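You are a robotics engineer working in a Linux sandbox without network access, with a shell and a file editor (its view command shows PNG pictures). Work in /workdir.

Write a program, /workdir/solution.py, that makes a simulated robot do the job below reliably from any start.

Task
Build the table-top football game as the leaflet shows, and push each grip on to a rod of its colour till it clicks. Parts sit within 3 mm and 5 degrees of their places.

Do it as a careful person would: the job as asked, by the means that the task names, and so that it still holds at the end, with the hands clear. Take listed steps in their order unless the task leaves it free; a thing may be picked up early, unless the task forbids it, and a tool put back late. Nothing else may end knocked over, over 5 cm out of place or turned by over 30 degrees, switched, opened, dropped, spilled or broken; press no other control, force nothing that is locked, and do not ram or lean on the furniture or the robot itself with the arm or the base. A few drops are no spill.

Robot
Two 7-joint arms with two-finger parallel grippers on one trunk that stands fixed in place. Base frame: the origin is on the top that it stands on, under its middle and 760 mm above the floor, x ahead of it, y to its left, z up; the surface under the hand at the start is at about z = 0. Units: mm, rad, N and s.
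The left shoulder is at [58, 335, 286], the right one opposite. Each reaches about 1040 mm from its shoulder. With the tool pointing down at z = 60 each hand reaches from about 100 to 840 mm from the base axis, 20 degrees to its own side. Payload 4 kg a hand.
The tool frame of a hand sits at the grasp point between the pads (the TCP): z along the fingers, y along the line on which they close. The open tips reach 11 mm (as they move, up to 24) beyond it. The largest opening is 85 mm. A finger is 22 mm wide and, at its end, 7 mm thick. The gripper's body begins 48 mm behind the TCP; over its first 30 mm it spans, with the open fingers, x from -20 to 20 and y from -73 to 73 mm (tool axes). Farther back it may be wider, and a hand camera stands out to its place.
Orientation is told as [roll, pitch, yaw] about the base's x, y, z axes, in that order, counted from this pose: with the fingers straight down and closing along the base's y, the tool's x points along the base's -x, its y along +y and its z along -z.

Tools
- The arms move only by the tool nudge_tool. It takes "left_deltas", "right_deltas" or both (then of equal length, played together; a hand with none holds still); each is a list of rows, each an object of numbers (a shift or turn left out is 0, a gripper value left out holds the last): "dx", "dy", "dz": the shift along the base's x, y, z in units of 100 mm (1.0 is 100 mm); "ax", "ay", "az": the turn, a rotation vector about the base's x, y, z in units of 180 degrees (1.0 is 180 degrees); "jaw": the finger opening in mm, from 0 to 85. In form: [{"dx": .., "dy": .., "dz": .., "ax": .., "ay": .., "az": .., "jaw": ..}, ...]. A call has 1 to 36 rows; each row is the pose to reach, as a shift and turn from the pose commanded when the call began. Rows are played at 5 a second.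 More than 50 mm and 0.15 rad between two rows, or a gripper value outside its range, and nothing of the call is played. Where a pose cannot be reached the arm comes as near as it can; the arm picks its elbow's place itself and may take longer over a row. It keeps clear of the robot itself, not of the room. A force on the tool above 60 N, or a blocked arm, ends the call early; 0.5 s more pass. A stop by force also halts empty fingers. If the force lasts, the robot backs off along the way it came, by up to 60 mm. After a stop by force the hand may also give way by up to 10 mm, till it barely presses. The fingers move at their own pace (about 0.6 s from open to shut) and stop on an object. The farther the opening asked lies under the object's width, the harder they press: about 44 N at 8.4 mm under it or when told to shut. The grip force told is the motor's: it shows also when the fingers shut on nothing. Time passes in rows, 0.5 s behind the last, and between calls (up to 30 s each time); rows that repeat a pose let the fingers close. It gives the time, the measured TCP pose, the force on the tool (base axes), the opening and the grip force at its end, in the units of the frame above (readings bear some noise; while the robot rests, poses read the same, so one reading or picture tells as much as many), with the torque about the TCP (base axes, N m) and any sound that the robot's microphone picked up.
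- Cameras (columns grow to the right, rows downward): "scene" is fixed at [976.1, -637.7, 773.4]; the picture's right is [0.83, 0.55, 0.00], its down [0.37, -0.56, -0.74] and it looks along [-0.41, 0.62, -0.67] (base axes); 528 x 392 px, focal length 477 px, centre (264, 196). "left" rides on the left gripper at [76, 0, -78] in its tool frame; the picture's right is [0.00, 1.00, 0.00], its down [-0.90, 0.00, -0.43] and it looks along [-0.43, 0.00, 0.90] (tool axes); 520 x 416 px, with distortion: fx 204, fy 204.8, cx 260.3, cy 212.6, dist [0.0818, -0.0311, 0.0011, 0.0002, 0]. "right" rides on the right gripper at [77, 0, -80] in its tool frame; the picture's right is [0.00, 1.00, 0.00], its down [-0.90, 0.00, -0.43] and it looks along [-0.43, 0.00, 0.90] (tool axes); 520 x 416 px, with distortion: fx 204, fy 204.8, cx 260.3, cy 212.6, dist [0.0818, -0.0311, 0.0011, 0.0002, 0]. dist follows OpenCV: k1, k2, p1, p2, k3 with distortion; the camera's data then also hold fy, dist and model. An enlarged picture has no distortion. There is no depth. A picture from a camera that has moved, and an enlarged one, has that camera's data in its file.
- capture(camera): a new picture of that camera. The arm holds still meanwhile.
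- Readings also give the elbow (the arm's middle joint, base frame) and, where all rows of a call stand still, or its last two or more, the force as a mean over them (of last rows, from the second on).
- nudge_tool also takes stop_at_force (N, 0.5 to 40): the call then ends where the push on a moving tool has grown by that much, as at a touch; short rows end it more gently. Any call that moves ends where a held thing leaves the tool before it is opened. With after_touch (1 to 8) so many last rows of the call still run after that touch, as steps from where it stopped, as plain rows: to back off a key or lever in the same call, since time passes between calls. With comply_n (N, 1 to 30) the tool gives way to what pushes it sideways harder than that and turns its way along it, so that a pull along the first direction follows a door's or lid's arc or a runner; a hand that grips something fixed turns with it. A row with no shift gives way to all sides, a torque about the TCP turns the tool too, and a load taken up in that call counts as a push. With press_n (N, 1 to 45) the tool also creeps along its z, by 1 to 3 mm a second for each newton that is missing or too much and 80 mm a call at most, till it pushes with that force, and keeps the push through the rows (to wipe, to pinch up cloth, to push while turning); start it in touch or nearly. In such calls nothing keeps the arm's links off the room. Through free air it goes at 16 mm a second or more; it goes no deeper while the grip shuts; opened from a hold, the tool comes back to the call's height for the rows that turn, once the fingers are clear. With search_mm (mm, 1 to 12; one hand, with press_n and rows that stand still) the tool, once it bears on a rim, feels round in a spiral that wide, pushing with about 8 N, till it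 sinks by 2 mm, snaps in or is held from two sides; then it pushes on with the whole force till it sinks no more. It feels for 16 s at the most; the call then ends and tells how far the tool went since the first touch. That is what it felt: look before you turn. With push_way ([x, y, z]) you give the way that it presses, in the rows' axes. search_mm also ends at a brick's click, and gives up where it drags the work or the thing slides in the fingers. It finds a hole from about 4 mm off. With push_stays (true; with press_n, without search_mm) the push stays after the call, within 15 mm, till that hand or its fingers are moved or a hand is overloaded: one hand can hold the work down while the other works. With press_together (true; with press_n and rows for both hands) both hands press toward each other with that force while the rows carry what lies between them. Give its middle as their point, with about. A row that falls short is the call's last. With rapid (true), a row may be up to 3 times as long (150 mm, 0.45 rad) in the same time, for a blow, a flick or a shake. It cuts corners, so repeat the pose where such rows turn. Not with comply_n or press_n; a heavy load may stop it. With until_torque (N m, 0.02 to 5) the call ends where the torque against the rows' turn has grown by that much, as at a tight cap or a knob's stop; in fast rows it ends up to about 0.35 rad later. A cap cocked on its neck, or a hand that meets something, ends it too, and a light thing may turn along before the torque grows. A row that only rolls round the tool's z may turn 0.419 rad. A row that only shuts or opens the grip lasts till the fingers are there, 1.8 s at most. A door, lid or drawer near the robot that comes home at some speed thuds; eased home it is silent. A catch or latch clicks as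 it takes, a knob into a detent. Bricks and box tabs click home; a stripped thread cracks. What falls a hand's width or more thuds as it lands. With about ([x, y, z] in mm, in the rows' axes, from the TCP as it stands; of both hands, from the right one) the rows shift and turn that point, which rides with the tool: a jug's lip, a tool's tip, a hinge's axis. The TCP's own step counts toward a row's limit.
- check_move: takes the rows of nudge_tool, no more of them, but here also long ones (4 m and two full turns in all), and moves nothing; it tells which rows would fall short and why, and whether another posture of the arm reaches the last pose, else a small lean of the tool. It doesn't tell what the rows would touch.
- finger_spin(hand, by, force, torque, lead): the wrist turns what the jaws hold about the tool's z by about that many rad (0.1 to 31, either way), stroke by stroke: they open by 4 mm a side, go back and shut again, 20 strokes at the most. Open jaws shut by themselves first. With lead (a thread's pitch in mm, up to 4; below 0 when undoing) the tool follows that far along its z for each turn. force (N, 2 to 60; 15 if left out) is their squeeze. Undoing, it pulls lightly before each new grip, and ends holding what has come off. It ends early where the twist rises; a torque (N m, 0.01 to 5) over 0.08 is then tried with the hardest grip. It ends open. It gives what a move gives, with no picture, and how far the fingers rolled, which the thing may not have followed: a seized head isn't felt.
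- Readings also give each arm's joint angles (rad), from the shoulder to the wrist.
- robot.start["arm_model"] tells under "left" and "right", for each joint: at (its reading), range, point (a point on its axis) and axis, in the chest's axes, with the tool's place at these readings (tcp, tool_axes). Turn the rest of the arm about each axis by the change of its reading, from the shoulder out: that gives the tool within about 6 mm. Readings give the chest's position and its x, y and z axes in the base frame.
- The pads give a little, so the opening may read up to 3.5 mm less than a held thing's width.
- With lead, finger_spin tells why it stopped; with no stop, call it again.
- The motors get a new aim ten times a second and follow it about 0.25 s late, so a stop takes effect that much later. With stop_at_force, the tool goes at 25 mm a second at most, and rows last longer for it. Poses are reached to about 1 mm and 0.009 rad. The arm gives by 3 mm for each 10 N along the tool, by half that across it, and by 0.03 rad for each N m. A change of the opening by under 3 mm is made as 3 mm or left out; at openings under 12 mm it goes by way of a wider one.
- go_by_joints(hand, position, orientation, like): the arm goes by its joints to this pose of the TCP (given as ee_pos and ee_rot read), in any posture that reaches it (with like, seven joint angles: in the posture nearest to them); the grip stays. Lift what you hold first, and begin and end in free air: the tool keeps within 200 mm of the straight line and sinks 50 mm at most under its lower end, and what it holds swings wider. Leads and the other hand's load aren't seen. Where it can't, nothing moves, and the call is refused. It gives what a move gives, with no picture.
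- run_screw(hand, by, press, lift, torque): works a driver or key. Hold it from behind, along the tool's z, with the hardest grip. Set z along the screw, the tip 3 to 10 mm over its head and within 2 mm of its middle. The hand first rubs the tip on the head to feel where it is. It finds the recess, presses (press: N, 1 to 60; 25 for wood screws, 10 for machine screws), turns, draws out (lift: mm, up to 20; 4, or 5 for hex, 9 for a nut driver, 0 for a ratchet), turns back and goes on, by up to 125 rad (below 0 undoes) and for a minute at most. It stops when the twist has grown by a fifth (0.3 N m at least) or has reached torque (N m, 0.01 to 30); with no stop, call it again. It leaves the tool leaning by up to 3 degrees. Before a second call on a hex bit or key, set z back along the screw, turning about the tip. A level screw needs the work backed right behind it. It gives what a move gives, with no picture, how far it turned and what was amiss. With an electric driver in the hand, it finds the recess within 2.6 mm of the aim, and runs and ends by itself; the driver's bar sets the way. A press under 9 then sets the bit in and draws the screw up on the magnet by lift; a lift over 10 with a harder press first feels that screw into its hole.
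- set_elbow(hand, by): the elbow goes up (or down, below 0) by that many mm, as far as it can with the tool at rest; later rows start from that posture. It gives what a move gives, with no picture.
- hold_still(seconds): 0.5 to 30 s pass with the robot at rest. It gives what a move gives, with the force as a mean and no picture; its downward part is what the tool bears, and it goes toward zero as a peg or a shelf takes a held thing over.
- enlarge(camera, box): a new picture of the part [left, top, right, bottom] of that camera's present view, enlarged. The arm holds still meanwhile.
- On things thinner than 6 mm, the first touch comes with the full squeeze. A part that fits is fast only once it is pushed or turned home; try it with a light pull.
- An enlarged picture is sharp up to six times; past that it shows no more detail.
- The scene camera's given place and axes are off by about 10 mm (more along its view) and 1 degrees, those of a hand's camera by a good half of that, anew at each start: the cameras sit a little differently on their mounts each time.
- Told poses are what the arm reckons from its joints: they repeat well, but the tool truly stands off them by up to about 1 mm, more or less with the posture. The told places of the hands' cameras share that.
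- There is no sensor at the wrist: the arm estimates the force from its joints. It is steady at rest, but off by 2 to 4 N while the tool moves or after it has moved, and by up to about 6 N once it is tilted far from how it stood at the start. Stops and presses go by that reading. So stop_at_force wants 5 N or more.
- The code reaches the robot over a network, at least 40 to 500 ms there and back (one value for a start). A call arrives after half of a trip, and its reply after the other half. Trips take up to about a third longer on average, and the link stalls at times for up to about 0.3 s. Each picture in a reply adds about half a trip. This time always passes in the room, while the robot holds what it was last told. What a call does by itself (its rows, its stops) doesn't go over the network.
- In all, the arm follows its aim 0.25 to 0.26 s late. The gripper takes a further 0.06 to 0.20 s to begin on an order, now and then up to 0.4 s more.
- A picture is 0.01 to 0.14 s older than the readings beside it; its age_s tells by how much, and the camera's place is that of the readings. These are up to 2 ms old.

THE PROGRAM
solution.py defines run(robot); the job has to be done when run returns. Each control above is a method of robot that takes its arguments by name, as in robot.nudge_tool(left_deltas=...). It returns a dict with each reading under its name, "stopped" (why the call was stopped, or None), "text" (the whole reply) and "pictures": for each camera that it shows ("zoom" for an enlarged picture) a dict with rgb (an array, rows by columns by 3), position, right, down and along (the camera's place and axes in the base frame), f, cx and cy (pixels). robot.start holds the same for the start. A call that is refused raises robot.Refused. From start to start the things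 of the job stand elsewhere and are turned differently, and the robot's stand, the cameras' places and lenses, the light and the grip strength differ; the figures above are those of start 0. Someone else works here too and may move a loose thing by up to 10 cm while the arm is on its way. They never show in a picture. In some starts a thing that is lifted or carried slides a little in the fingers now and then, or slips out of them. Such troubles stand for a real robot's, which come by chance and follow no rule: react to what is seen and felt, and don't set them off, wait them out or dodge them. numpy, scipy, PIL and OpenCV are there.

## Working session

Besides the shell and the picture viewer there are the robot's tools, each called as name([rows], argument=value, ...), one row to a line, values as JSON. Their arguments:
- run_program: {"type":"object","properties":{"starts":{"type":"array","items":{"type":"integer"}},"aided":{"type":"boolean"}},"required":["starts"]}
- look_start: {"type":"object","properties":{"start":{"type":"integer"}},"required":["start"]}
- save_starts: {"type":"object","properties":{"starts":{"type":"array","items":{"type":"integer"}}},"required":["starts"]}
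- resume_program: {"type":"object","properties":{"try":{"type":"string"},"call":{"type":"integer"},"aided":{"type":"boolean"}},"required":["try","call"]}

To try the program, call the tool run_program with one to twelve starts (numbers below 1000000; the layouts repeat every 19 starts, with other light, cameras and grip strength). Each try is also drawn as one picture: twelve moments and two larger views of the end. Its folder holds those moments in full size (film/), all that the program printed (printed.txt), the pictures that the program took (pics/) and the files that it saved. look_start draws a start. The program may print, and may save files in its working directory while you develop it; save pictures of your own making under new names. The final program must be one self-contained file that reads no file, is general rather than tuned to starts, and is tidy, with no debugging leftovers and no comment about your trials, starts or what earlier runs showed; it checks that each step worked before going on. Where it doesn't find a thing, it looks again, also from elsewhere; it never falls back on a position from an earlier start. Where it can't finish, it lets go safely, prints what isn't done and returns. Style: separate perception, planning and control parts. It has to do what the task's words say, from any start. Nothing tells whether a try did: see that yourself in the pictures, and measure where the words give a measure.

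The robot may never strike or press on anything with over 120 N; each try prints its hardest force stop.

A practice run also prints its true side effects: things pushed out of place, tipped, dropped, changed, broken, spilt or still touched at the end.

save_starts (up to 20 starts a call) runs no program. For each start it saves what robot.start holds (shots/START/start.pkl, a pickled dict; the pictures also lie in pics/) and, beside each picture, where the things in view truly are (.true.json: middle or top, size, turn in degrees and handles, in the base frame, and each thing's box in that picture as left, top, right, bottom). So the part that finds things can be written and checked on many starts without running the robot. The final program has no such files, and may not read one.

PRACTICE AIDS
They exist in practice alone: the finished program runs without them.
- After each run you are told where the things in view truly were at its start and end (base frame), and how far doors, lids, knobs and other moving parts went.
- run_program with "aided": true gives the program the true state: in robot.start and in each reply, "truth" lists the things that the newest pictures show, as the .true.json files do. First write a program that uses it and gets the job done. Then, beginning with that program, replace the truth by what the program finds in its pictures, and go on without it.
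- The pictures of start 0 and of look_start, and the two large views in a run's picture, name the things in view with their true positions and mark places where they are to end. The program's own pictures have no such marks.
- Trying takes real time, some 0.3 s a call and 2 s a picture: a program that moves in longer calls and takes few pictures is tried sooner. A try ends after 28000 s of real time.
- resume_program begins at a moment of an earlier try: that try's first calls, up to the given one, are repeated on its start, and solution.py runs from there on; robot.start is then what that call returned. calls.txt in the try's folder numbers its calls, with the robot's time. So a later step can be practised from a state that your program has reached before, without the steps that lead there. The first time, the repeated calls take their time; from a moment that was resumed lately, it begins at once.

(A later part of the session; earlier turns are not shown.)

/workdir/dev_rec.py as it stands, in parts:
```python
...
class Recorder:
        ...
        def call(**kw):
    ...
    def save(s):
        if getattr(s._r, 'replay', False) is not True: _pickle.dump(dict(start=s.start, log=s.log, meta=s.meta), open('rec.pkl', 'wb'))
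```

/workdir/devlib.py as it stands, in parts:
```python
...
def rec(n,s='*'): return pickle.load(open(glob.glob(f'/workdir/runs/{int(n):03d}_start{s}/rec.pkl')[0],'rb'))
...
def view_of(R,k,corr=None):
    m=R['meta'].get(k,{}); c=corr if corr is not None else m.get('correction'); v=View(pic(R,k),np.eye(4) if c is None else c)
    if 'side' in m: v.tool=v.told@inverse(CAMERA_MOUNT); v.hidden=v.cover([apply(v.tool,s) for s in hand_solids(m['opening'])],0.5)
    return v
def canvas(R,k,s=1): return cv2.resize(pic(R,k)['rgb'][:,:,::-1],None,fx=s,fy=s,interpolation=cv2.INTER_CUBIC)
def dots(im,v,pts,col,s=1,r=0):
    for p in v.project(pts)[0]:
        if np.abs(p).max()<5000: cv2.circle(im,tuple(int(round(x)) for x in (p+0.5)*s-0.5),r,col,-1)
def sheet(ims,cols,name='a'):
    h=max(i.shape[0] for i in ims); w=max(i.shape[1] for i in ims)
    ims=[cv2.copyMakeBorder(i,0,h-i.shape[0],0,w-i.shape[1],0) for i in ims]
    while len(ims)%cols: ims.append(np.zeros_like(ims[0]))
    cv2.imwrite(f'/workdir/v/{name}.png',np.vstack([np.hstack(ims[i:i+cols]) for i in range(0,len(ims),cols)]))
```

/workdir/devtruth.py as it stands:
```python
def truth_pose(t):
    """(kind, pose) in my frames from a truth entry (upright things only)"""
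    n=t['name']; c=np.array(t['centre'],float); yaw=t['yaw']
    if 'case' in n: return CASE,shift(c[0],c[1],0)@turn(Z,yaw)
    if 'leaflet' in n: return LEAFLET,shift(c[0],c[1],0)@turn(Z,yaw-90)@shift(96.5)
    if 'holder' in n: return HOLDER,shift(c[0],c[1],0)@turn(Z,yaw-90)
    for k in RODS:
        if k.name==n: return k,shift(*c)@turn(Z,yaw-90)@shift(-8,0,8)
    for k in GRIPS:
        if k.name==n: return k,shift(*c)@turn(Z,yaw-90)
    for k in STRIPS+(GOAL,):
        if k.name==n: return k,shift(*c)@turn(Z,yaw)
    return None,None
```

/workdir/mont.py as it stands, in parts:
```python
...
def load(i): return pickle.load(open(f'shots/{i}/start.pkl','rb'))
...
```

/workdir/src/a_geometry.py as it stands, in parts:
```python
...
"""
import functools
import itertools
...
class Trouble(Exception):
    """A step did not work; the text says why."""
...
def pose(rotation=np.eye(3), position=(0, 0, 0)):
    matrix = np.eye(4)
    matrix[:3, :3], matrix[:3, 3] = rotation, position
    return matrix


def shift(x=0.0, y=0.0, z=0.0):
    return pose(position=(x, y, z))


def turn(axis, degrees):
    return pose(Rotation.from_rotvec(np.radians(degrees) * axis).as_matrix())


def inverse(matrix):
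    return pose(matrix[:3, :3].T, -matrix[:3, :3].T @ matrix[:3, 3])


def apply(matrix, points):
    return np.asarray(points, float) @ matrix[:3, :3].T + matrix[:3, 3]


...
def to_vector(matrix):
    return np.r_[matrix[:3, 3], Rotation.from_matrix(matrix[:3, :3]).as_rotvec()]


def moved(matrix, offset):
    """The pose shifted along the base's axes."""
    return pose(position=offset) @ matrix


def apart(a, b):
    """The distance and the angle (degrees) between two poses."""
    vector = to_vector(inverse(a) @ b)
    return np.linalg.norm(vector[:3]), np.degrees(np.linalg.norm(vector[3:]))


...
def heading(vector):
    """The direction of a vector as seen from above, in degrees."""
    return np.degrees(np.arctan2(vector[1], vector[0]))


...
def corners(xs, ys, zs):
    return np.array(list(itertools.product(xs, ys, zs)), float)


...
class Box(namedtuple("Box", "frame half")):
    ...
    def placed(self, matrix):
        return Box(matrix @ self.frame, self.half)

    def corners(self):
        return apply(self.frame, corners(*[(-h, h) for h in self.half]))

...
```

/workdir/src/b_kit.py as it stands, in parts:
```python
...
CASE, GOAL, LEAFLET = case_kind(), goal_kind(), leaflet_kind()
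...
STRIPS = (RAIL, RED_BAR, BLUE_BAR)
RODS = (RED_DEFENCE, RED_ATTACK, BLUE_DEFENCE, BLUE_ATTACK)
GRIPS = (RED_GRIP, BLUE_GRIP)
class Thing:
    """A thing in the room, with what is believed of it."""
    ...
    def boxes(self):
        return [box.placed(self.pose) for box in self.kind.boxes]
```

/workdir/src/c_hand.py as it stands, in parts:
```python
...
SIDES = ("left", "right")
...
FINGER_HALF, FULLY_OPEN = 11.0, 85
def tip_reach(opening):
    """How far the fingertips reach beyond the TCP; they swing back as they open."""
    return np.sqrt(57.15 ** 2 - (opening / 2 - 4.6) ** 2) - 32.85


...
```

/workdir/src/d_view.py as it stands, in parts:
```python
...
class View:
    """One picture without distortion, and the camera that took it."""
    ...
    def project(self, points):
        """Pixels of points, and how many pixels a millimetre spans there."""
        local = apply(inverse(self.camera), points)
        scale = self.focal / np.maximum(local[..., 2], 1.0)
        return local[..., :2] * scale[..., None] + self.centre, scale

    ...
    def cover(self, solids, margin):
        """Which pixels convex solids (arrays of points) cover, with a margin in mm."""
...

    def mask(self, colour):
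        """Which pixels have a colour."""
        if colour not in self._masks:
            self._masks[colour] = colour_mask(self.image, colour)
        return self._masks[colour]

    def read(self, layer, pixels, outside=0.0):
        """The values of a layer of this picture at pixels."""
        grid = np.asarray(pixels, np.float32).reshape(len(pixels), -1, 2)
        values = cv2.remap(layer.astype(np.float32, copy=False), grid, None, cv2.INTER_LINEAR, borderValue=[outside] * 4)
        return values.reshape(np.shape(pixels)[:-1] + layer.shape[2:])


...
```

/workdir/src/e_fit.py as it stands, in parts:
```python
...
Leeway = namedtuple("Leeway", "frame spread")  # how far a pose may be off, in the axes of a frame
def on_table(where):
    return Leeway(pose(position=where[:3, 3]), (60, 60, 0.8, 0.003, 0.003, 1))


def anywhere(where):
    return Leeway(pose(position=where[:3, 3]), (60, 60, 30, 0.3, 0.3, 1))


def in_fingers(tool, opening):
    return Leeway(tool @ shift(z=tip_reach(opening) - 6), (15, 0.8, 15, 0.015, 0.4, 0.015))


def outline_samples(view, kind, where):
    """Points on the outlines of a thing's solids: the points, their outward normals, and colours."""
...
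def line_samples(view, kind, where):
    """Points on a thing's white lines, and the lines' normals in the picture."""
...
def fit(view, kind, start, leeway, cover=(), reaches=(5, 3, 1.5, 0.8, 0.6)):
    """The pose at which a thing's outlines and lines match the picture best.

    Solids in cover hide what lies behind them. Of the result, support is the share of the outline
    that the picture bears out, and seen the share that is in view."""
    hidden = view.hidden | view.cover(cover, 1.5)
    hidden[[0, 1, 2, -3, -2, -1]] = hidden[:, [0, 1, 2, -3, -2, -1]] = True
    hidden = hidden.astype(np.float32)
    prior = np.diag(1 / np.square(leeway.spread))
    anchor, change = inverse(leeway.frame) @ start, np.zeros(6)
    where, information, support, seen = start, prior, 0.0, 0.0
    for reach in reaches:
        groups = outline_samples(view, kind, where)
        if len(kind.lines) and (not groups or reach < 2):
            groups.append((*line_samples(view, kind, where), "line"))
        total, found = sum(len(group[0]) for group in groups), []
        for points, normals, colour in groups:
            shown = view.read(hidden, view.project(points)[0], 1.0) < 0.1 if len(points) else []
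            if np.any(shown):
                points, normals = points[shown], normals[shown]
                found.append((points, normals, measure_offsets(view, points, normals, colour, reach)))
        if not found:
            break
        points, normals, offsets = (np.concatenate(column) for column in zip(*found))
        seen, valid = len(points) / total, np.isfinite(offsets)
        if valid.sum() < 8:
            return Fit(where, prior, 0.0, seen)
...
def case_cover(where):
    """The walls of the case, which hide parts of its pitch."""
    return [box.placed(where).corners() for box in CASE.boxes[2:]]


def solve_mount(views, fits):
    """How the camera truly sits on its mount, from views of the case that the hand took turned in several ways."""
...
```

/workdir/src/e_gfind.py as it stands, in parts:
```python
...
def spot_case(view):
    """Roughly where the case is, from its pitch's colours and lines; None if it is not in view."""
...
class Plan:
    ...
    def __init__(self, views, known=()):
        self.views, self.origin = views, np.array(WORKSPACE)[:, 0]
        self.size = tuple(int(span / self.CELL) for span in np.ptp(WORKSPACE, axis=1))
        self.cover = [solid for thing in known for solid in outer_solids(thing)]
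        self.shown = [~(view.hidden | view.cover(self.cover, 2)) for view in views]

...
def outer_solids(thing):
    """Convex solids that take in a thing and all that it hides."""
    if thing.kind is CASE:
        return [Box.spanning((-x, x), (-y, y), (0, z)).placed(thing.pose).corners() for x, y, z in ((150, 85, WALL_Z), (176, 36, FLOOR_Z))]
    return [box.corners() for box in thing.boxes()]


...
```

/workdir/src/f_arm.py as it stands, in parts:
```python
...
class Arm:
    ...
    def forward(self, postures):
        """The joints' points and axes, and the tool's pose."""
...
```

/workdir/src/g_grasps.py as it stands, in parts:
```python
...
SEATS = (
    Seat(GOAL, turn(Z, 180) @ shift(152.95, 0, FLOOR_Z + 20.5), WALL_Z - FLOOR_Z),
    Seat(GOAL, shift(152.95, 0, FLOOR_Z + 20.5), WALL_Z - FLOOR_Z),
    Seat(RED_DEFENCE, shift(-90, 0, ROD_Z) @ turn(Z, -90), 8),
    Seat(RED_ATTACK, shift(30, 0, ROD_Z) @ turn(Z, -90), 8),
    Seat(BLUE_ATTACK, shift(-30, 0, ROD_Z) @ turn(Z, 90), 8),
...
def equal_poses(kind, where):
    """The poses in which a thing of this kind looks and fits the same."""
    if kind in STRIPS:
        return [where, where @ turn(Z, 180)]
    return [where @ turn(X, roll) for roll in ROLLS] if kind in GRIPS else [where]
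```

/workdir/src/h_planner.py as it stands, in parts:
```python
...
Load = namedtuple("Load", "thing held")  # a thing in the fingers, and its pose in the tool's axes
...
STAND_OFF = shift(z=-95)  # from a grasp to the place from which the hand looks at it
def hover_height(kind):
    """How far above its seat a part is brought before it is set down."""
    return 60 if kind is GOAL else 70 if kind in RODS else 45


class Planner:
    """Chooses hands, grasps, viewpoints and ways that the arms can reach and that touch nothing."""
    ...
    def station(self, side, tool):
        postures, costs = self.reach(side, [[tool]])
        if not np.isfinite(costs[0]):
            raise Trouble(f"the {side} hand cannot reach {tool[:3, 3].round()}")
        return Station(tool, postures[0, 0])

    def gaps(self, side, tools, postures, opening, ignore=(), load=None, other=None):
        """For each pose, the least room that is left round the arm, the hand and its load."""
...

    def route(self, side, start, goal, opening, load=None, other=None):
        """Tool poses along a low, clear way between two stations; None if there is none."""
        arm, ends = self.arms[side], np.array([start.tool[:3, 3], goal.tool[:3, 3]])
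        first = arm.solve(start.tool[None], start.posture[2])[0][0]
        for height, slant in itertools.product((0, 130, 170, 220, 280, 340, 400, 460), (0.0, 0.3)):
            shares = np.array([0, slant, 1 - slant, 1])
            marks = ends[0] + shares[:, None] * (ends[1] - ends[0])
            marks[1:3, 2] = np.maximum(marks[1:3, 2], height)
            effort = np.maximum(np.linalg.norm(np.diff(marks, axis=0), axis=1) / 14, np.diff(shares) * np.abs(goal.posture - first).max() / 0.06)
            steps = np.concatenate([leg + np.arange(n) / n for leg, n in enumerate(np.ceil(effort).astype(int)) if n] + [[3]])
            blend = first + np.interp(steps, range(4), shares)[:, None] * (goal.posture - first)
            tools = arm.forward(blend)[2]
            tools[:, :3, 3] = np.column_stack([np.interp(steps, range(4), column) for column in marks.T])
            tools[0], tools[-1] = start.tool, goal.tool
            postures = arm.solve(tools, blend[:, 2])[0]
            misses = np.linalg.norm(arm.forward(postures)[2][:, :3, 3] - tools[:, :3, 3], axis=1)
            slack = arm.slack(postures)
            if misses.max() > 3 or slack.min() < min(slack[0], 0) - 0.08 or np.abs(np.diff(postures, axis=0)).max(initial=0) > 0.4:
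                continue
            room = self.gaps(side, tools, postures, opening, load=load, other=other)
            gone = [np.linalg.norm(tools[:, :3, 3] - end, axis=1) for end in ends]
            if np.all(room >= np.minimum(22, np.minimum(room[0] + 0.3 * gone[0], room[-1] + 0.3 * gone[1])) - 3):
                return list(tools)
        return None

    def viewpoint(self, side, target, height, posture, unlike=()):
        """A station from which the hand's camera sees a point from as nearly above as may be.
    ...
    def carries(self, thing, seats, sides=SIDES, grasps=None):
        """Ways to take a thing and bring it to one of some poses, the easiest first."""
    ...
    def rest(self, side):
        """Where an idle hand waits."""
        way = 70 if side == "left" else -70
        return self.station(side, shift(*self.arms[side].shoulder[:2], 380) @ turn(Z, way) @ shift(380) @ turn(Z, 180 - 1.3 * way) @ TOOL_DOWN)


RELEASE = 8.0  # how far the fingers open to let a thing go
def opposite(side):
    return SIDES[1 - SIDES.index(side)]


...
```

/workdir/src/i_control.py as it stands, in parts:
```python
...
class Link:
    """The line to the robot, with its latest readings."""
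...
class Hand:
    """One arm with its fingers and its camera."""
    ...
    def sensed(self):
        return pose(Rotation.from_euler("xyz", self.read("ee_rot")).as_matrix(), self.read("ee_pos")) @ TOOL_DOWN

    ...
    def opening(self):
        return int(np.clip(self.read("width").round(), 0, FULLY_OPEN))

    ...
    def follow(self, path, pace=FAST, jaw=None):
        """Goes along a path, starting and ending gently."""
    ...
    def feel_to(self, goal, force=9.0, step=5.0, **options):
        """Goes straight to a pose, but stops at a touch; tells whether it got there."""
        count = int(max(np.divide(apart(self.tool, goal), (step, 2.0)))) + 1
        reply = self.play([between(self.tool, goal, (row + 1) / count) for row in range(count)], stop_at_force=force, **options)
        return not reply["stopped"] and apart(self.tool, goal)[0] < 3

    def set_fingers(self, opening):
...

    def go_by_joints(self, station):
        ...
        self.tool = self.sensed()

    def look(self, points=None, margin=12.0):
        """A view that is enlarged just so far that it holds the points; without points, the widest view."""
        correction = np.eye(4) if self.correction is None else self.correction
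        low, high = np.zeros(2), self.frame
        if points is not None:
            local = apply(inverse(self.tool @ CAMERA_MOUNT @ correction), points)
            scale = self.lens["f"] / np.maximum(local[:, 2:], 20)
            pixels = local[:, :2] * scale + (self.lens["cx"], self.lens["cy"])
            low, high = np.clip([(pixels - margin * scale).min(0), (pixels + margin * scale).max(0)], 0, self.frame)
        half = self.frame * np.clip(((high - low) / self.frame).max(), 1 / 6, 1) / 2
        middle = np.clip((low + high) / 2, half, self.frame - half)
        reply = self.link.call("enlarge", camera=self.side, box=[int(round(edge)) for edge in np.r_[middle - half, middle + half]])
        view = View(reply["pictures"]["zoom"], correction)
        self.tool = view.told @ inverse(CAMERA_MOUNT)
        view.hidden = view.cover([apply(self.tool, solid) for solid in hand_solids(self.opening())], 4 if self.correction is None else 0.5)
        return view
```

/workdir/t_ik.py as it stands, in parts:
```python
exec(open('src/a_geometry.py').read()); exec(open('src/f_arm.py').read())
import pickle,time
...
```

View /workdir/v/a.png

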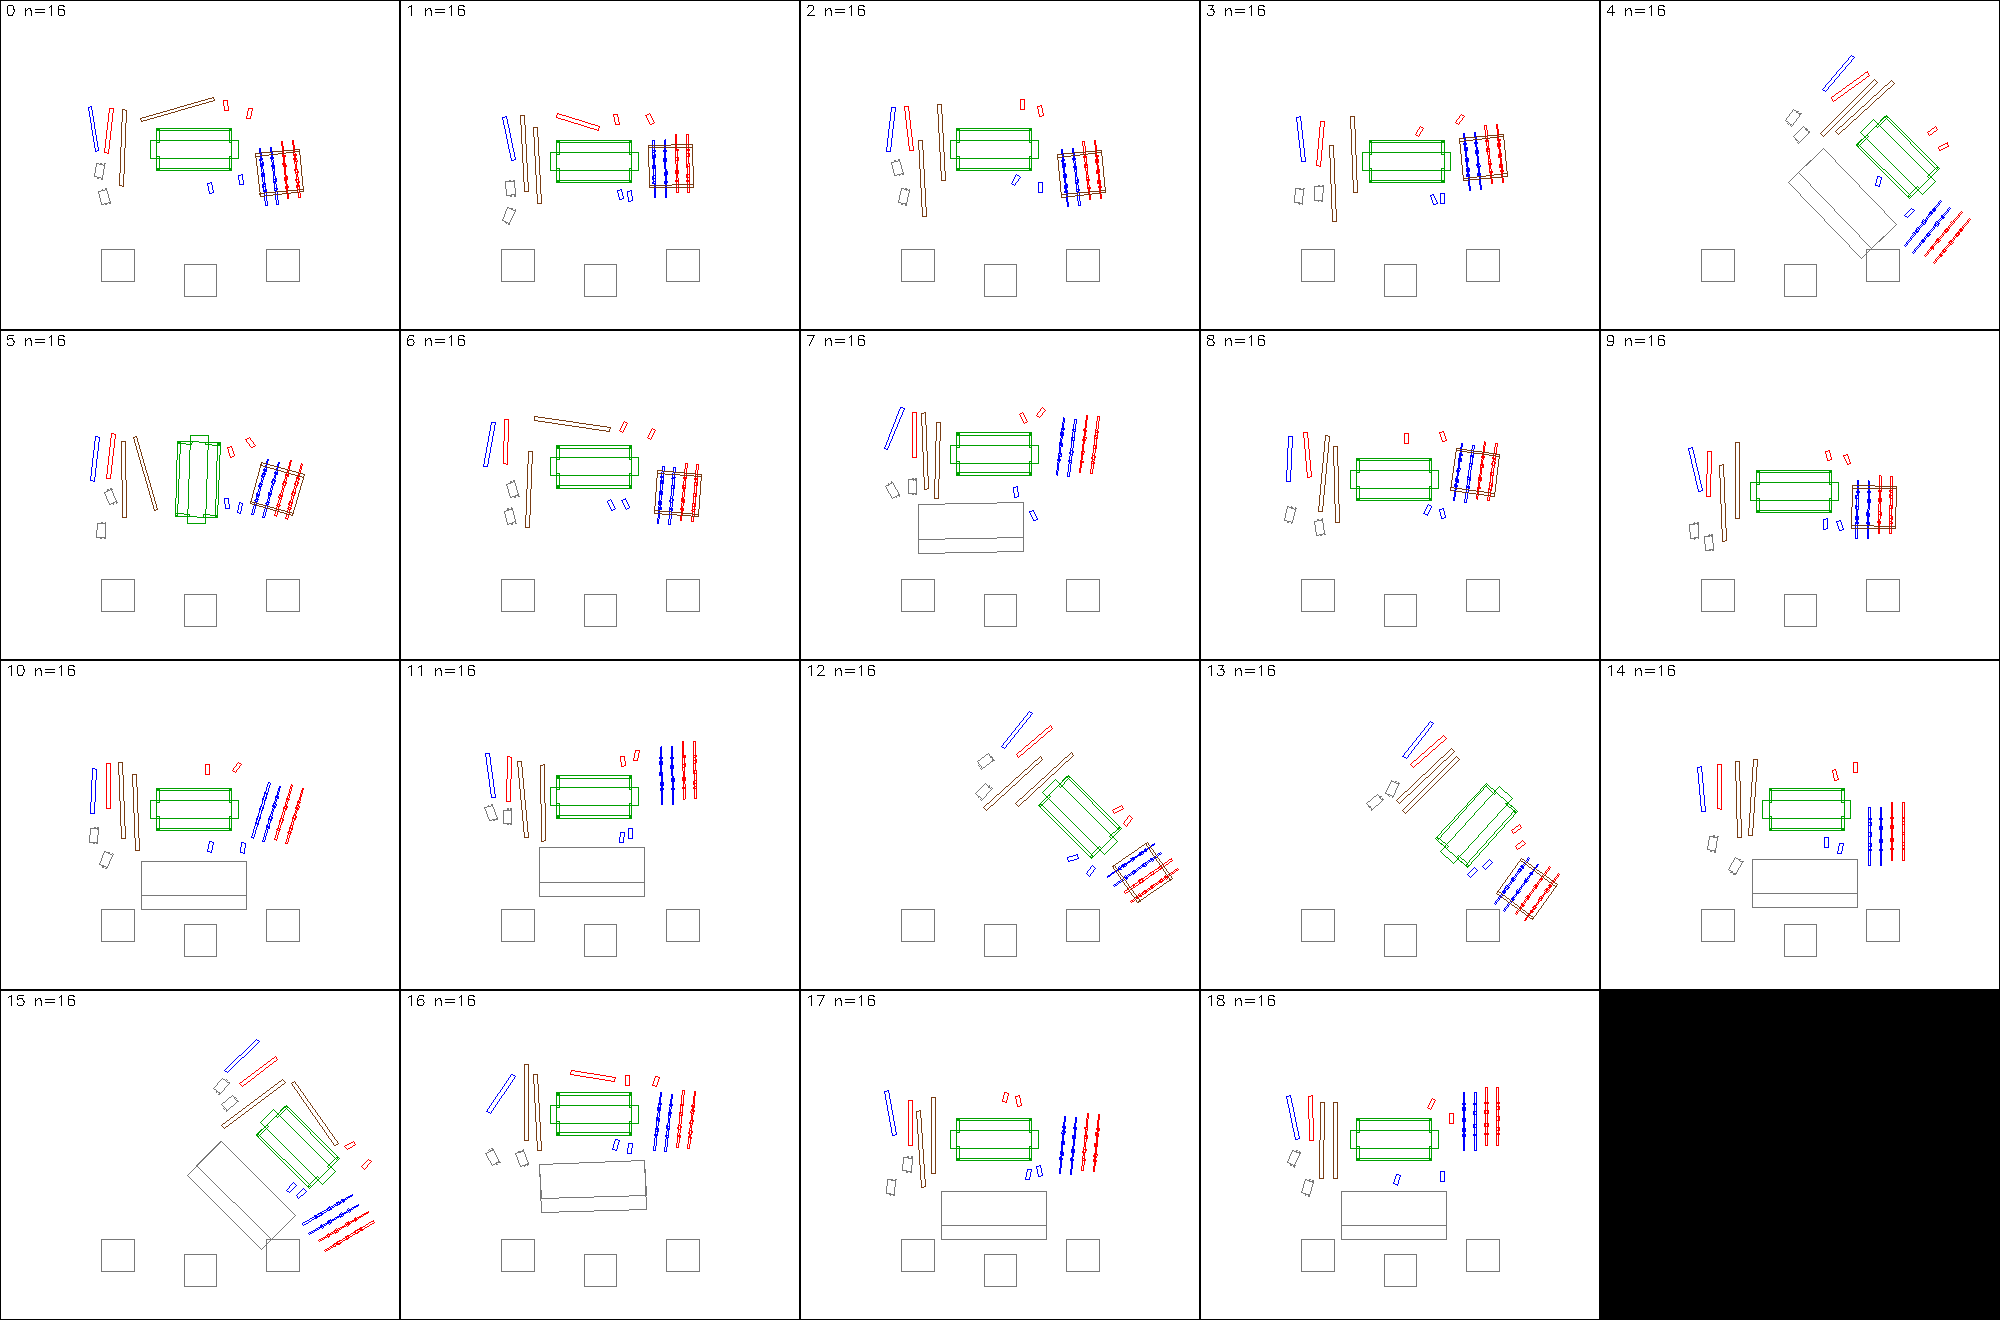

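```bash
cd /workdir && python3 - <<'E'
import re
p='src/d_view.py'; s=open(p).read()
s=s.replace('''    def mask(self, colour):''','''    def blocked(self, points, boxes, margin=1.5):
        """Which points lie behind one of the boxes."""
        behind = np.zeros(len(points), bool)
        for box in boxes:
            eye = apply(inverse(box.frame), self.camera[:3, 3])
            rays = apply(inverse(box.frame), points) - eye + 1e-9
            crossings = (np.multiply.outer([-1, 1], box.half + margin) - eye)[:, None] / rays
            enters, leaves = crossings.min(0).max(1), crossings.max(0).min(1)
            behind |= (0 < enters) & (enters < leaves) & (enters < 1 - 3 * margin / np.linalg.norm(rays, axis=1))
        return behind

    def mask(self, colour):''')
open(p,'w').write(s)
p='src/e_fit.py'; s=open(p).read()
s=s.replace('''    Solids in cover hide what lies behind them. Of''','''    The boxes in cover hide what lies behind them. Of''')
s=s.replace('''    hidden = view.hidden | view.cover(cover, 1.5)
''','''    hidden = view.hidden.copy()
''')
s=s.replace('''            shown = view.read(hidden, view.project(points)[0], 1.0) < 0.1 if len(points) else []
''','''            shown = (view.read(hidden, view.project(points)[0], 1.0) < 0.1) & ~view.blocked(points, cover) if len(points) else []
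''')
s=s.replace("return [box.placed(where).corners() for box in CASE.boxes[2:]]","return [box.placed(where) for box in CASE.boxes[2:]]")
s=s.replace('''def in_fingers(tool, opening):
    return Leeway(tool @ shift(z=tip_reach(opening) - 6), (15, 0.8, 15, 0.015, 0.4, 0.015))''','''def near(where):
    return Leeway(pose(position=where[:3, 3]), (3, 3, 0.8, 0.003, 0.003, 0.015))


def in_fingers(tool, opening):
    return Leeway(tool @ shift(z=tip_reach(opening) - 6), (15, 0.8, 15, 0.02, 0.4, 0.02))''')
open(p,'w').write(s)
p='src/e_gfind.py'; s=open(p).read()
s=s.replace('''        self.cover = [solid for thing in known for solid in outer_solids(thing)]
        self.shown = [~(view.hidden | view.cover(self.cover, 2)) for view in views]''','''        self.cover = boxes_of(known)
        solids = [solid for thing in known for solid in outer_solids(thing)]
        self.shown = [~(view.hidden | view.cover(solids, 2)) for view in views]''')
open(p,'w').write(s)
p='src/b_kit.py'; s=open(p).read()
s=s.replace('''        return [box.placed(self.pose) for box in self.kind.boxes]
''','''        return [box.placed(self.pose) for box in self.kind.boxes]

    def points(self):
        return apply(self.pose, self.kind.points)


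def boxes_of(things):
    return [box for thing in things for box in thing.boxes()]
''')
open(p,'w').write(s)
p='src/h_planner.py'; s=open(p).read()
s=s.replace('''    def route(self,''','''    def can_swing(self, side, start, goal, other):
        """Whether an empty hand has ample room to go between two stations by its joints."""
        postures = np.linspace(start.posture, goal.posture, 24)
        return self.gaps(side, self.arms[side].forward(postures)[2], postures, FULLY_OPEN, other=other).min() > 40

    def route(self,''')
s=s.replace("shift(380) @ turn","shift(460) @ turn")
open(p,'w').write(s)
p='src/i_control.py'; s=open(p).read()
s=s.replace('''    def look(self,''','''    def raise_elbow(self):
        self.link.call("set_elbow", hand=self.side, by=300)

    def look(self,''')
s+='''

class Crew:
    """Both hands, moved along ways that the planner finds clear."""

    def __init__(self, link, planner):
        self.planner = planner
        self.hands = {side: Hand(link, side) for side in SIDES}

    def alone(self, side):
        """One hand, with the other out of its way."""
        self.park(self.hands[opposite(side)])
        return self.hands[side]

    def park(self, hand):
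        self.travel(hand, self.planner.rest(hand.side))

    def travel(self, hand, goal):
        start, other = hand.station(), self.hands[opposite(hand.side)].station()
        if max(apart(start.tool, goal.tool)) < 2:
            return
        if hand.load is None and self.planner.can_swing(hand.side, start, goal, other):
            with contextlib.suppress(Trouble):
                return hand.go_by_joints(goal)
        path = self.planner.route(hand.side, hand.station(), goal, hand.opening(), hand.load, other)
        if path is None:
            raise Trouble(f"the {hand.side} hand has no clear way to {goal.tool[:3, 3].round()}")
        hand.follow(path)
        if abs(hand.station().posture[2] - goal.posture[2]) > 0.6:
            hand.raise_elbow()


'''
open(p,'w').write(s)
p='src/a_geometry.py'; s=open(p).read()
s=s.replace("import functools","import contextlib\nimport functools")
open(p,'w').write(s)
E
cat > dev_phys.py <<'E'
def explore(R):
    link = Link(R); P = Planner(R.start); crew = Crew(link, P); H = crew.hands
    truth = {}
    def gather():
        for t in R.newest: truth[t['name'], tuple(t['centre'])] = t
    def look(h, tag, pts=None, m=12, **k):
        v = h.look(pts, m); R.meta[len(R.log)] = dict(tag=tag, side=h.side, opening=h.opening(), correction=h.correction, **k); return v
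    def terr(kind, p):
        c = [truth_pose(t)[1] for t in R.newest if truth_pose(t)[0] is kind]
        if not c: return 'no truth'
        t = min(c, key=lambda t: np.linalg.norm(t[:3, 3] - p[:3, 3])); d = inverse(t) @ p; a = heading(d[:3, 0])
        if kind in STRIPS: a = (a + 90) % 180 - 90
        return '(%.1f %.1f %.1f|%.2f)' % (*d[:3, 3], a)
    gather()
    for h in H.values(): h.follow([moved(h.tool, (0, 0, max(0, 370 - h.tool[2, 3])))])
    P.ceiling = 275
    for h in H.values(): crew.park(h)
    scene = View(link.call('capture', camera='scene')['pictures']['scene']); gather()
    case = spot_case(scene)
    for side in SIDES:
        h = crew.alone(side); views, fits, tools = [], [], []
        while len(views) < 4:
            st = P.viewpoint(h.side, case[:3, 3], 450, h.station().posture, tools); tools.append(st.tool)
            crew.travel(h, st); v = look(h, 'calib', apply(case, CASE.points), 20); gather()
            w = spot_case(v); f = fit(v, CASE, w, anywhere(w), case_cover(w), (8, 4, 2, 1, 0.8))
            views.append(v); fits.append(f); case = shift(*f.pose[:2, 3]) @ turn(Z, heading(f.pose[:3, 0]))
        h.correction, case, e = solve_mount(views, fits)
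        print(h.side, 'case', terr(CASE, case), 'e %.1f' % e)
    P.things = [Thing(*truth_pose(t)) for t in truth.values() if truth_pose(t)[0]]; P.ceiling = 0
    print(len(P.things), 'things')
    C = [t for t in P.things if t.kind is CASE][0]; C.pose = case; done = {}
    def others(*skip): return boxes_of([t for t in P.things if t not in skip])
    for seat in SEATS:
        opts = [c for t in P.things if t.kind is seat.kind and t not in done for c in itertools.islice(P.carries(t, equal_poses(t.kind, C.pose @ seat.pose)), 1)]
        c = min(opts, key=lambda c: c.cost); t, g = c.thing, c.grasp; local = inverse(C.pose) @ c.seat; h = crew.alone(c.side)
        print('==', seat.kind.name, c.side, 'call', len(R.log))
        crew.travel(h, P.station(h.side, t.pose @ g.tool @ STAND_OFF))
        v = look(h, 'pick', t.points(), kind=t.kind.name, pose=t.pose); f = fit(v, t.kind, t.pose, on_table(t.pose), others(t))
        print(' pick fit', terr(t.kind, f.pose), '%.2f %.2f' % (f.support, f.seen))
        if f.support > 0.5: t.pose = f.pose
        ok = h.feel_to(t.pose @ g.tool, jaw=g.opening)
        h.set_fingers(g.width - (4 if t.kind is GOAL else 10)); print(' grasp', ok, 'width', h.read('width'), 'force', h.read('gripper_force'), h.read('ft_force'))
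        h.load = Load(t, inverse(g.tool)); rise = (0, 0, hover_height(t.kind))
        h.follow([moved(h.tool, rise)], h.SLOW)
        aim = lambda: C.pose @ local @ inverse(h.load.held)
        crew.travel(h, P.station(h.side, moved(aim(), rise)))
        v = look(h, 'held', apply(h.tool @ h.load.held, t.kind.points), kind=t.kind.name, pose=h.tool @ h.load.held)
        f = fit(v, t.kind, h.tool @ h.load.held, in_fingers(h.tool, h.opening())); t.pose = f.pose
        print(' held fit', terr(t.kind, f.pose), '%.2f %.2f' % (f.support, f.seen), 'vs prior', to_vector(inverse(h.tool @ h.load.held) @ f.pose) * [1, 1, 1, 57, 57, 57], 'prior', terr(t.kind, h.tool @ h.load.held))
        if f.support > 0.5: h.load = Load(t, inverse(h.tool) @ f.pose)
        v = look(h, 'case', apply(C.pose, CASE.lines.reshape(-1, 3)), pose=C.pose); f = fit(v, CASE, C.pose, near(C.pose), case_cover(C.pose) + others(C))
        print(' case fit', terr(CASE, f.pose), '%.2f %.2f' % (f.support, f.seen))
        if f.support > 0.5: C.pose = f.pose
        h.follow([moved(aim(), (0, 0, seat.depth + 8))], h.SLOW)
        ok = h.feel_to(moved(aim(), (0, 0, -0.7)), step=4); print(' down', ok, (h.sensed() - aim())[:3, 3], h.read('ft_force'))
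        h.set_fingers(g.width + RELEASE); h.load = None; t.pose = C.pose @ local; done[t] = local
        h.follow([h.tool @ STAND_OFF], (20, 5)); h.set_fingers(85)
        v = look(h, 'seated', t.points(), kind=t.kind.name, pose=t.pose); f = fit(v, t.kind, t.pose, anywhere(t.pose), others(t))
        print(' seated fit', terr(t.kind, f.pose), '%.2f %.2f' % (f.support, f.seen), 'seat vs truth', terr(t.kind, t.pose))
    print('end call', len(R.log))
    R.meta['state'] = dict(things=[(t.kind.name, t.pose, done.get(t)) for t in P.things], corrections={s: H[s].correction for s in SIDES}, call=len(R.log))
E
./build.sh devtruth.py dev_rec.py dev_phys.py
```

```text
1319 solution.py
```

run_program(starts=[0], aided=true)

```text
start 0: the program crashed; ended at 0 s after 0 calls; force stops 0; side effects: none; picture: runs/011_start0/film.png
truly, at the start (base frame, mm): football game case middle [525.0, 25.0, 41.0], turned 90.0 degrees; red defence rod middle [443.0, -338.0, 34.0], turned 96.0 degrees; blue attack rod middle [414.0, -251.0, 34.0], turned -84.0 degrees; red attack rod middle [447.0, -383.0, 34.0], turned 96.0 degrees; blue defence rod middle [419.0, -295.0, 34.0], turned -84.0 degrees; goal middle [334.0, 385.0, 21.0], turned 104.0 degrees; side rail middle [684.0, 91.0, 6.0], turned -74.0 degrees; red end bar middle [599.0, 367.0, 6.0], turned 174.0 degrees; goal middle [438.0, 404.0, 21.0], turned 79.0 degrees; side rail middle [530.0, 311.0, 6.0], turned 178.0 degrees; blue end bar middle [607.0, 428.0, 6.0], turned -171.0 degrees; red grip middle [700.0, -101.0, 8.0], turned 97.0 degrees; blue grip middle [403.0, -161.0, 8.0], turned -83.0 degrees; red grip middle [668.0, -196.0, 8.0], turned 80.0 degrees; blue grip middle [371.0,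 -40.0, 8.0], turned -79.0 degrees; rod holder middle [431.0, -317.0, 23.0], turned 96.0 degrees
truly, at the end (base frame, mm): football game case middle [525.0, 25.0, 41.0], turned 90.0 degrees; red defence rod middle [443.0, -338.0, 34.0], turned 96.0 degrees; blue attack rod middle [414.0, -251.0, 34.0], turned -84.0 degrees; red attack rod middle [447.0, -383.0, 34.0], turned 96.0 degrees; blue defence rod middle [419.0, -295.0, 34.0], turned -84.0 degrees; goal middle [334.0, 385.0, 21.0], turned 104.0 degrees; side rail middle [684.0, 91.0, 6.0], turned -74.0 degrees; red end bar middle [599.0, 367.0, 6.0], turned 174.0 degrees; goal middle [438.0, 404.0, 21.0], turned 79.0 degrees; side rail middle [530.0, 311.0, 6.0], turned 178.0 degrees; blue end bar middle [607.0, 428.0, 6.0], turned -171.0 degrees; red grip middle [700.0, -101.0, 8.0], turned 97.0 degrees; blue grip middle [403.0, -161.0, 8.0], turned -83.0 degrees; red grip middle [668.0, -196.0, 8.0], turned 80.0 degrees; blue grip middle [371.0, -40.0, 8.0], turned -79.0 degrees; rod holder middle [431.0, -317.0, 23.0], turned 96.0 degrees
Traceback (most recent call last):
KeyError: 'run'
```

```bash
cd /workdir && grep -n "^def run\|^def explore" solution.py; tail -c 200 dev_rec.py; cat build.sh; ls runs/011_start0
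```

```text
1259:def explore(R):
)
            return reply
        return call
    def save(s):
        if getattr(s._r, 'replay', False) is not True: _pickle.dump(dict(start=s.start, log=s.log, meta=s.meta), open('rec.pkl', 'wb'))
#!/bin/bash
# build.sh [dev files...]
cd /workdir; cat src/[a-z]_*.py "$@" > solution.py; python3 -m py_compile solution.py && wc -l solution.py
film
film.png
pics
printed.txt
solution.py
```

```bash
cd /workdir && cat >> dev_rec.py <<'E'
def run(robot):
    R = Recorder(robot)
    try: explore(R)
    except Exception: print(_tb.format_exc()[-900:])
    R.save()
E
./build.sh devtruth.py dev_rec.py dev_phys.py
```

```text
1324 solution.py
```

run_program(starts=[0], aided=true)

```text
start 0: the program ran to its end; ended at 384 s after 167 calls; force stops 0; side effects: none; picture: runs/012_start0/film.png
truly, at the start (base frame, mm): football game case middle [525.0, 25.0, 41.0], turned 90.0 degrees; red defence rod middle [443.0, -338.0, 34.0], turned 96.0 degrees; blue attack rod middle [414.0, -251.0, 34.0], turned -84.0 degrees; red attack rod middle [447.0, -383.0, 34.0], turned 96.0 degrees; blue defence rod middle [419.0, -295.0, 34.0], turned -84.0 degrees; goal middle [334.0, 385.0, 21.0], turned 104.0 degrees; side rail middle [684.0, 91.0, 6.0], turned -74.0 degrees; red end bar middle [599.0, 367.0, 6.0], turned 174.0 degrees; goal middle [438.0, 404.0, 21.0], turned 79.0 degrees; side rail middle [530.0, 311.0, 6.0], turned 178.0 degrees; blue end bar middle [607.0, 428.0, 6.0], turned -171.0 degrees; red grip middle [700.0, -101.0, 8.0], turned 97.0 degrees; blue grip middle [403.0, -161.0, 8.0], turned -83.0 degrees; red grip middle [668.0, -196.0, 8.0], turned 80.0 degrees; blue grip middle [371.0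, -40.0, 8.0], turned -79.0 degrees; rod holder middle [431.0, -317.0, 23.0], turned 96.0 degrees
truly, at the end (base frame, mm): football game case middle [525.0, 25.0, 41.0], turned 90.0 degrees; red defence rod middle [534.0, -66.0, 40.0], turned 90.0 degrees; blue attack rod middle [518.0, -5.0, 40.0], turned -90.0 degrees; red attack rod middle [534.0, 55.0, 40.0], turned 90.0 degrees; blue defence rod middle [516.0, 115.0, 40.0], turned -90.0 degrees; goal middle [408.0, 413.0, 21.0], turned 68.0 degrees; side rail middle [445.0, 24.0, 60.0], turned -90.0 degrees; red end bar middle [525.0, -118.0, 72.0], turned -180.0 degrees; goal middle [526.0, -128.0, 33.0], turned -89.0 degrees; side rail middle [605.0, 25.0, 60.0], turned 90.0 degrees; blue end bar middle [525.0, 168.0, 72.0], turned -180.0 degrees; red grip middle [700.0, -101.0, 8.0], turned 97.0 degrees; blue grip middle [403.0, -161.0, 8.0], turned -83.0 degrees; red grip middle [668.0, -196.0, 8.0], turned 80.0 degrees; blue grip middle [371.0, -40.0, 8.0], turned -79.0 degrees; rod holder middle [431.0, -317.0, 23.0], turned 96.0 degrees
0.7 1.2 1.0|0.26) 0.49 0.90 seat vs truth (-0.1 0.6 1.0|0.12)
== blue attack rod right call 82
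 pick fit (-2.7 -0.9 -0.5|-0.11) 0.49 0.90
 grasp True width 12.0 force 35.7 [ 1.8 -0.8  2. ]
 held fit (-1.2 -0.7 -3.1|0.22) 0.46 0.74 vs prior [-1.4   0.04 -2.98 -2.36 -3.24 -0.23] prior (0.2 -0.7 -0.1|0.37)
 case fit (0.7 -1.1 0.1|0.07) 1.00 0.77
 down True [-0.72 -0.95 -0.46] [1.  1.3 2.7]
 seated fit (-3.4 -0.4 0.4|0.02) 0.57 0.95 seat vs truth (-0.1 -0.7 1.1|0.07)
== blue defence rod right call 96
 pick fit (-2.4 -1.1 -1.3|-0.21) 0.64 0.90
 grasp True width 12.0 force 34.7 [0.5 0.6 0.1]
 held fit (-1.3 -0.2 -4.5|0.11) 0.61 0.79 vs prior [ 1.37  0.12 -3.38 -1.37 -1.17 -0.12] prior (-2.7 -0.4 -1.2|0.21)
 case fit (0.4 -0.9 0.2|0.12) 1.00 0.66
 down True [-0.81 -0.56 -0.52] [2.7 0.2 0.9]
 seated fit (-3.0 -0.6 1.4|-0.09) 0.65 0.95 seat vs truth (-1.7 -0.4 1.2|0.12)
== side rail left call 111
 pick fit (-1.6 -0.2 -0.8|-0.31) 0.90 0.87
 grasp True width 15.9 force 40.3 [-0.4  0.   0.3]
 held fit (-0.1 -0.8 -0.9|0.55) 0.76 0.41 vs prior [-0.75  0.13 -0.34 -0.25 -0.44 -0.11] prior (0.6 -0.9 -0.6|0.66)
 case fit (-0.2 -1.3 -0.3|0.20) 1.00 0.27
 down True [-1.5  -1.09  1.04] [-0.7 -0.2 -0.4]
 seated fit (-1.0 -0.7 -6.8|0.09) 1.00 0.79 seat vs truth (0.2 -1.3 -0.4|0.20)
== side rail left call 125
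 pick fit (-0.4 1.3 0.4|0.38) 0.94 0.75
 grasp True width 15.9 force 39.8 [-0.9  0.4  0.4]
 held fit (0.0 0.9 3.8|0.35) 0.74 0.34 vs prior [-0.06 -0.28  3.09  0.03  1.43  0.03] prior (0.1 1.1 0.7|0.33)
 case fit (-0.1 -0.9 0.4|0.23) 1.00 0.32
 down False [-0.5  -0.96  2.61] [-1.8 -1.1  3.8]
 seated fit (-0.9 1.2 8.5|0.42) 0.97 0.65 seat vs truth (-0.6 0.8 0.3|0.23)
== blue end bar left call 139
 pick fit (-1.0 0.1 -0.1|-0.02) 0.98 1.00
 grasp True width 15.9 force 39.7 [-0.9 -0.2  1.5]
 held fit (-1.3 -0.3 0.9|0.37) 0.94 0.55 vs prior [ 0.02  0.36  0.97 -0.12 -0.98  0.15] prior (-1.3 -0.7 -0.1|0.22)
 case fit (-0.1 -1.9 -0.2|0.13) 1.00 0.41
 down True [-0.03  0.44  2.14] [-0.9  0.7  4.4]
 seated fit (-1.5 -0.3 1.3|0.22) 0.99 0.95 seat vs truth (-1.5 0.1 -0.1|0.13)
== red end bar left call 153
 pick fit (-0.9 -0.4 -0.3|0.48) 0.98 1.00
 grasp True width 15.9 force 38.7 [-0.7 -1.  -0.7]
 held fit (-1.8 -0.4 -3.1|0.03) 0.93 0.62 vs prior [-0.26 -0.07 -2.6  -0.06 -0.28  0.08] prior (-1.6 -0.3 -0.5|-0.05)
 case fit (0.2 -2.0 0.2|0.17) 1.00 0.39
 down True [-0.1   0.22 -0.39] [-1.6 -0.2  0.3]
 seated fit (-2.3 0.2 1.3|0.43) 0.89 0.93 seat vs truth (-2.4 -0.2 0.3|0.17)
end call 167
```

```bash
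cd /workdir && head -32 runs/012_start0/printed.txt | cut -c1-250
```

```text
left case (0.7 -1.9 -0.1|0.13) e 1.1
right case (0.9 -0.4 0.0|0.04) e 1.6
17 things
== goal left call 23
 pick fit (1.2 -1.0 0.0|0.43) 0.97 1.00
 grasp True width 54.8 force 16.8 [-0.8  0.   0.8]
 held fit (-0.7 1.2 -1.0|-0.10) 0.93 0.73 vs prior [-1.04  0.1  -1.57  0.24 -1.08 -0.37] prior (0.3 1.1 0.5|0.27)
 case fit (0.0 -0.4 -0.0|0.26) 1.00 0.27
 down True [-0.22 -0.14  0.47] [0.8 0.2 1. ]
 seated fit (0.6 1.1 -0.5|0.63) 0.98 0.94 seat vs truth (-0.1 0.1 -0.4|0.26)
== goal left call 38
 pick fit (0.1 -0.4 -0.2|-0.02) 0.97 1.00
 grasp True width 54.8 force 17.2 [-0.4  0.2  0.1]
 held fit (-1.4 -1.3 -2.0|0.03) 0.67 0.69 vs prior [ -2.46  -0.21  -2.04  -0.34 -13.83  -0.05] prior (1.1 -1.1 0.1|0.07)
 case fit (0.3 -0.4 -0.1|0.23) 1.00 0.26
   [49 nudge_tool] stopped in row 5 (left hand): the force on the tool changed by as much as was asked; the commanded pose now lies on the row's line, as far along as the tool got | stopped in row 5 (left hand): the force on the tool changed by as mu
 down False [ 0.06  0.86 41.13] [-0.6 -1.4  1.1]
   [52 nudge_tool] None | heard: thud
 seated fit (-176.5 -192.8 11.1|20.99) 0.23 0.95 seat vs truth (-179.2 -193.8 10.5|21.23)
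== red defence rod right call 54
 pick fit (0.5 0.4 0.5|-0.21) 0.56 0.95
 grasp True width 12.0 force 42.1 [1.7 1.  1.2]
 held fit (1.3 0.6 -0.9|0.54) 0.41 0.69 vs prior [ 1.25 -0.43 -1.21  1.75  1.86  0.46] prior (0.0 1.0 0.3|0.05)
 case fit (0.6 -0.9 0.3|0.11) 1.00 0.90
 down True [-0.81 -1.1  -0.79] [0.9 0.6 1.8]
 seated fit (0.4 1.3 1.5|0.33) 0.49 0.89 seat vs truth (0.2 1.6 1.4|0.11)
== red attack rod right call 68
 pick fit (1.5 0.7 0.2|-0.11) 0.50 0.95
 grasp True width 12.0 force 40.5 [2.2 0.6 0.3]
 held fit (-5.6 0.7 -3.0|-0.14) 0.49 0.74 vs prior [-5.67 -0.05 -3.   -1.08  7.85 -0.4 ] prior (0.1 0.8 -0.1|0.30)
 case fit (0.6 -0.9 0.0|0.12) 1.00 0.75
 down True [-0.55 -0.21 -0.6 ] [2.  1.5 1.4]
```

View /workdir/runs/012_start0/film.png

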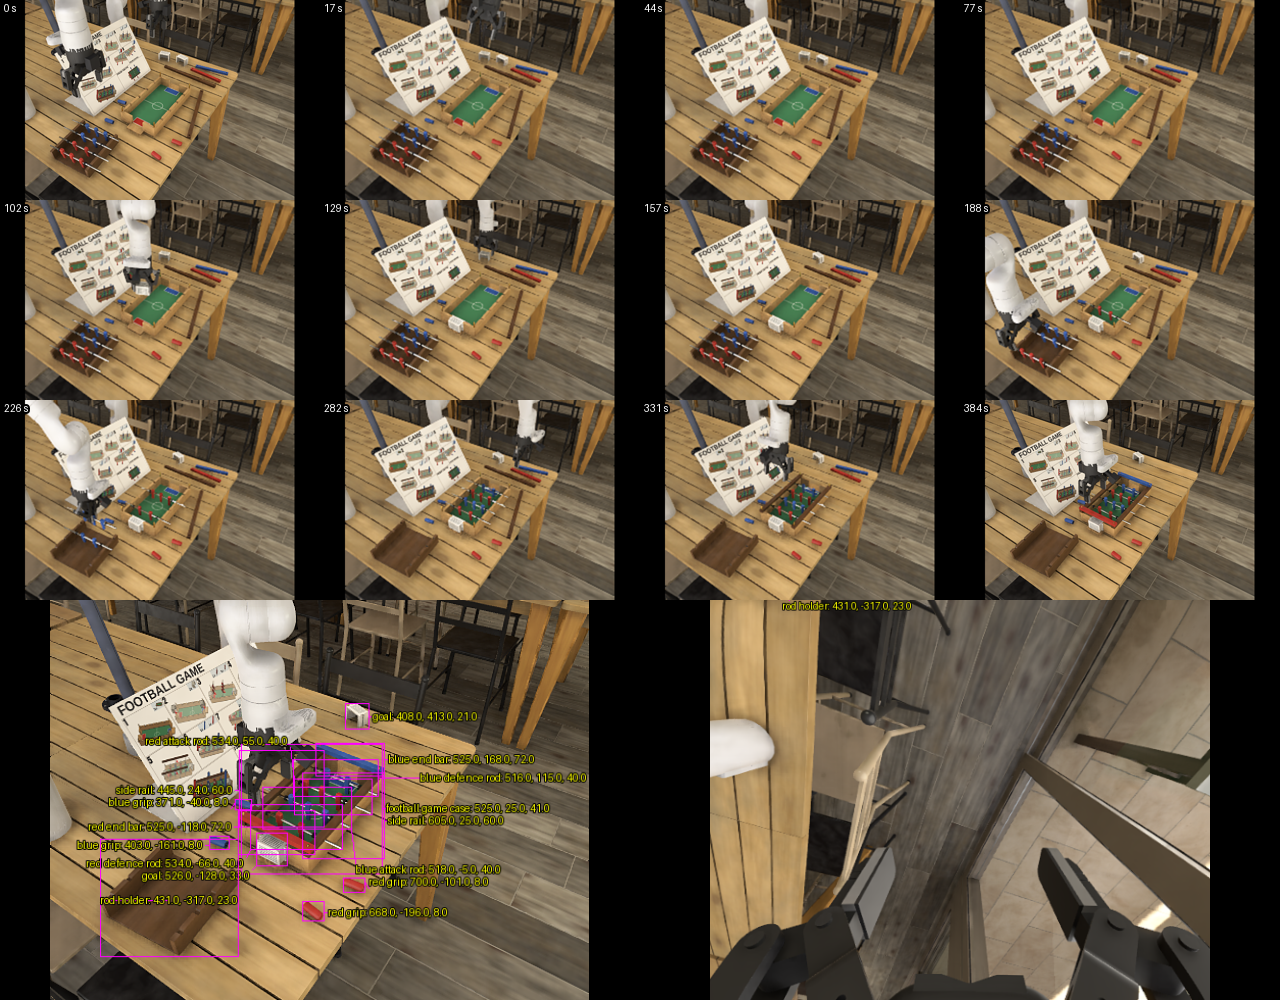

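```bash
cd /workdir && cat > t_held.py <<'E'
exec(open('devlib.py').read())
KINDS={k.name:k for k in (GOAL,CASE)+STRIPS+RODS+GRIPS}
def overlay(R,k,kind,poses,s=1.25):
    v=view_of(R,k); im=canvas(R,k,s)
    for p,col in zip(poses,((0,255,0),(255,0,255))):
        for pts,_,_ in outline_samples(v,kind,p): dots(im,v,pts,col,s)
        if len(kind.lines): dots(im,v,line_samples(v,kind,p)[0],col,s)
    return im
if __name__=='__main__':
  R=rec(sys.argv[1]); ks=[k for k,m in R['meta'].items() if isinstance(k,int) and m['tag']==sys.argv[2]]
  sheet([overlay(R,k,KINDS[R['meta'][k]['kind']],[R['meta'][k]['pose']]) for k in [ks[int(i)] for i in sys.argv[3:]]],3)
E
python3 t_held.py 12 held 0 1 2 3 6 8
```

```text
(no output)
```

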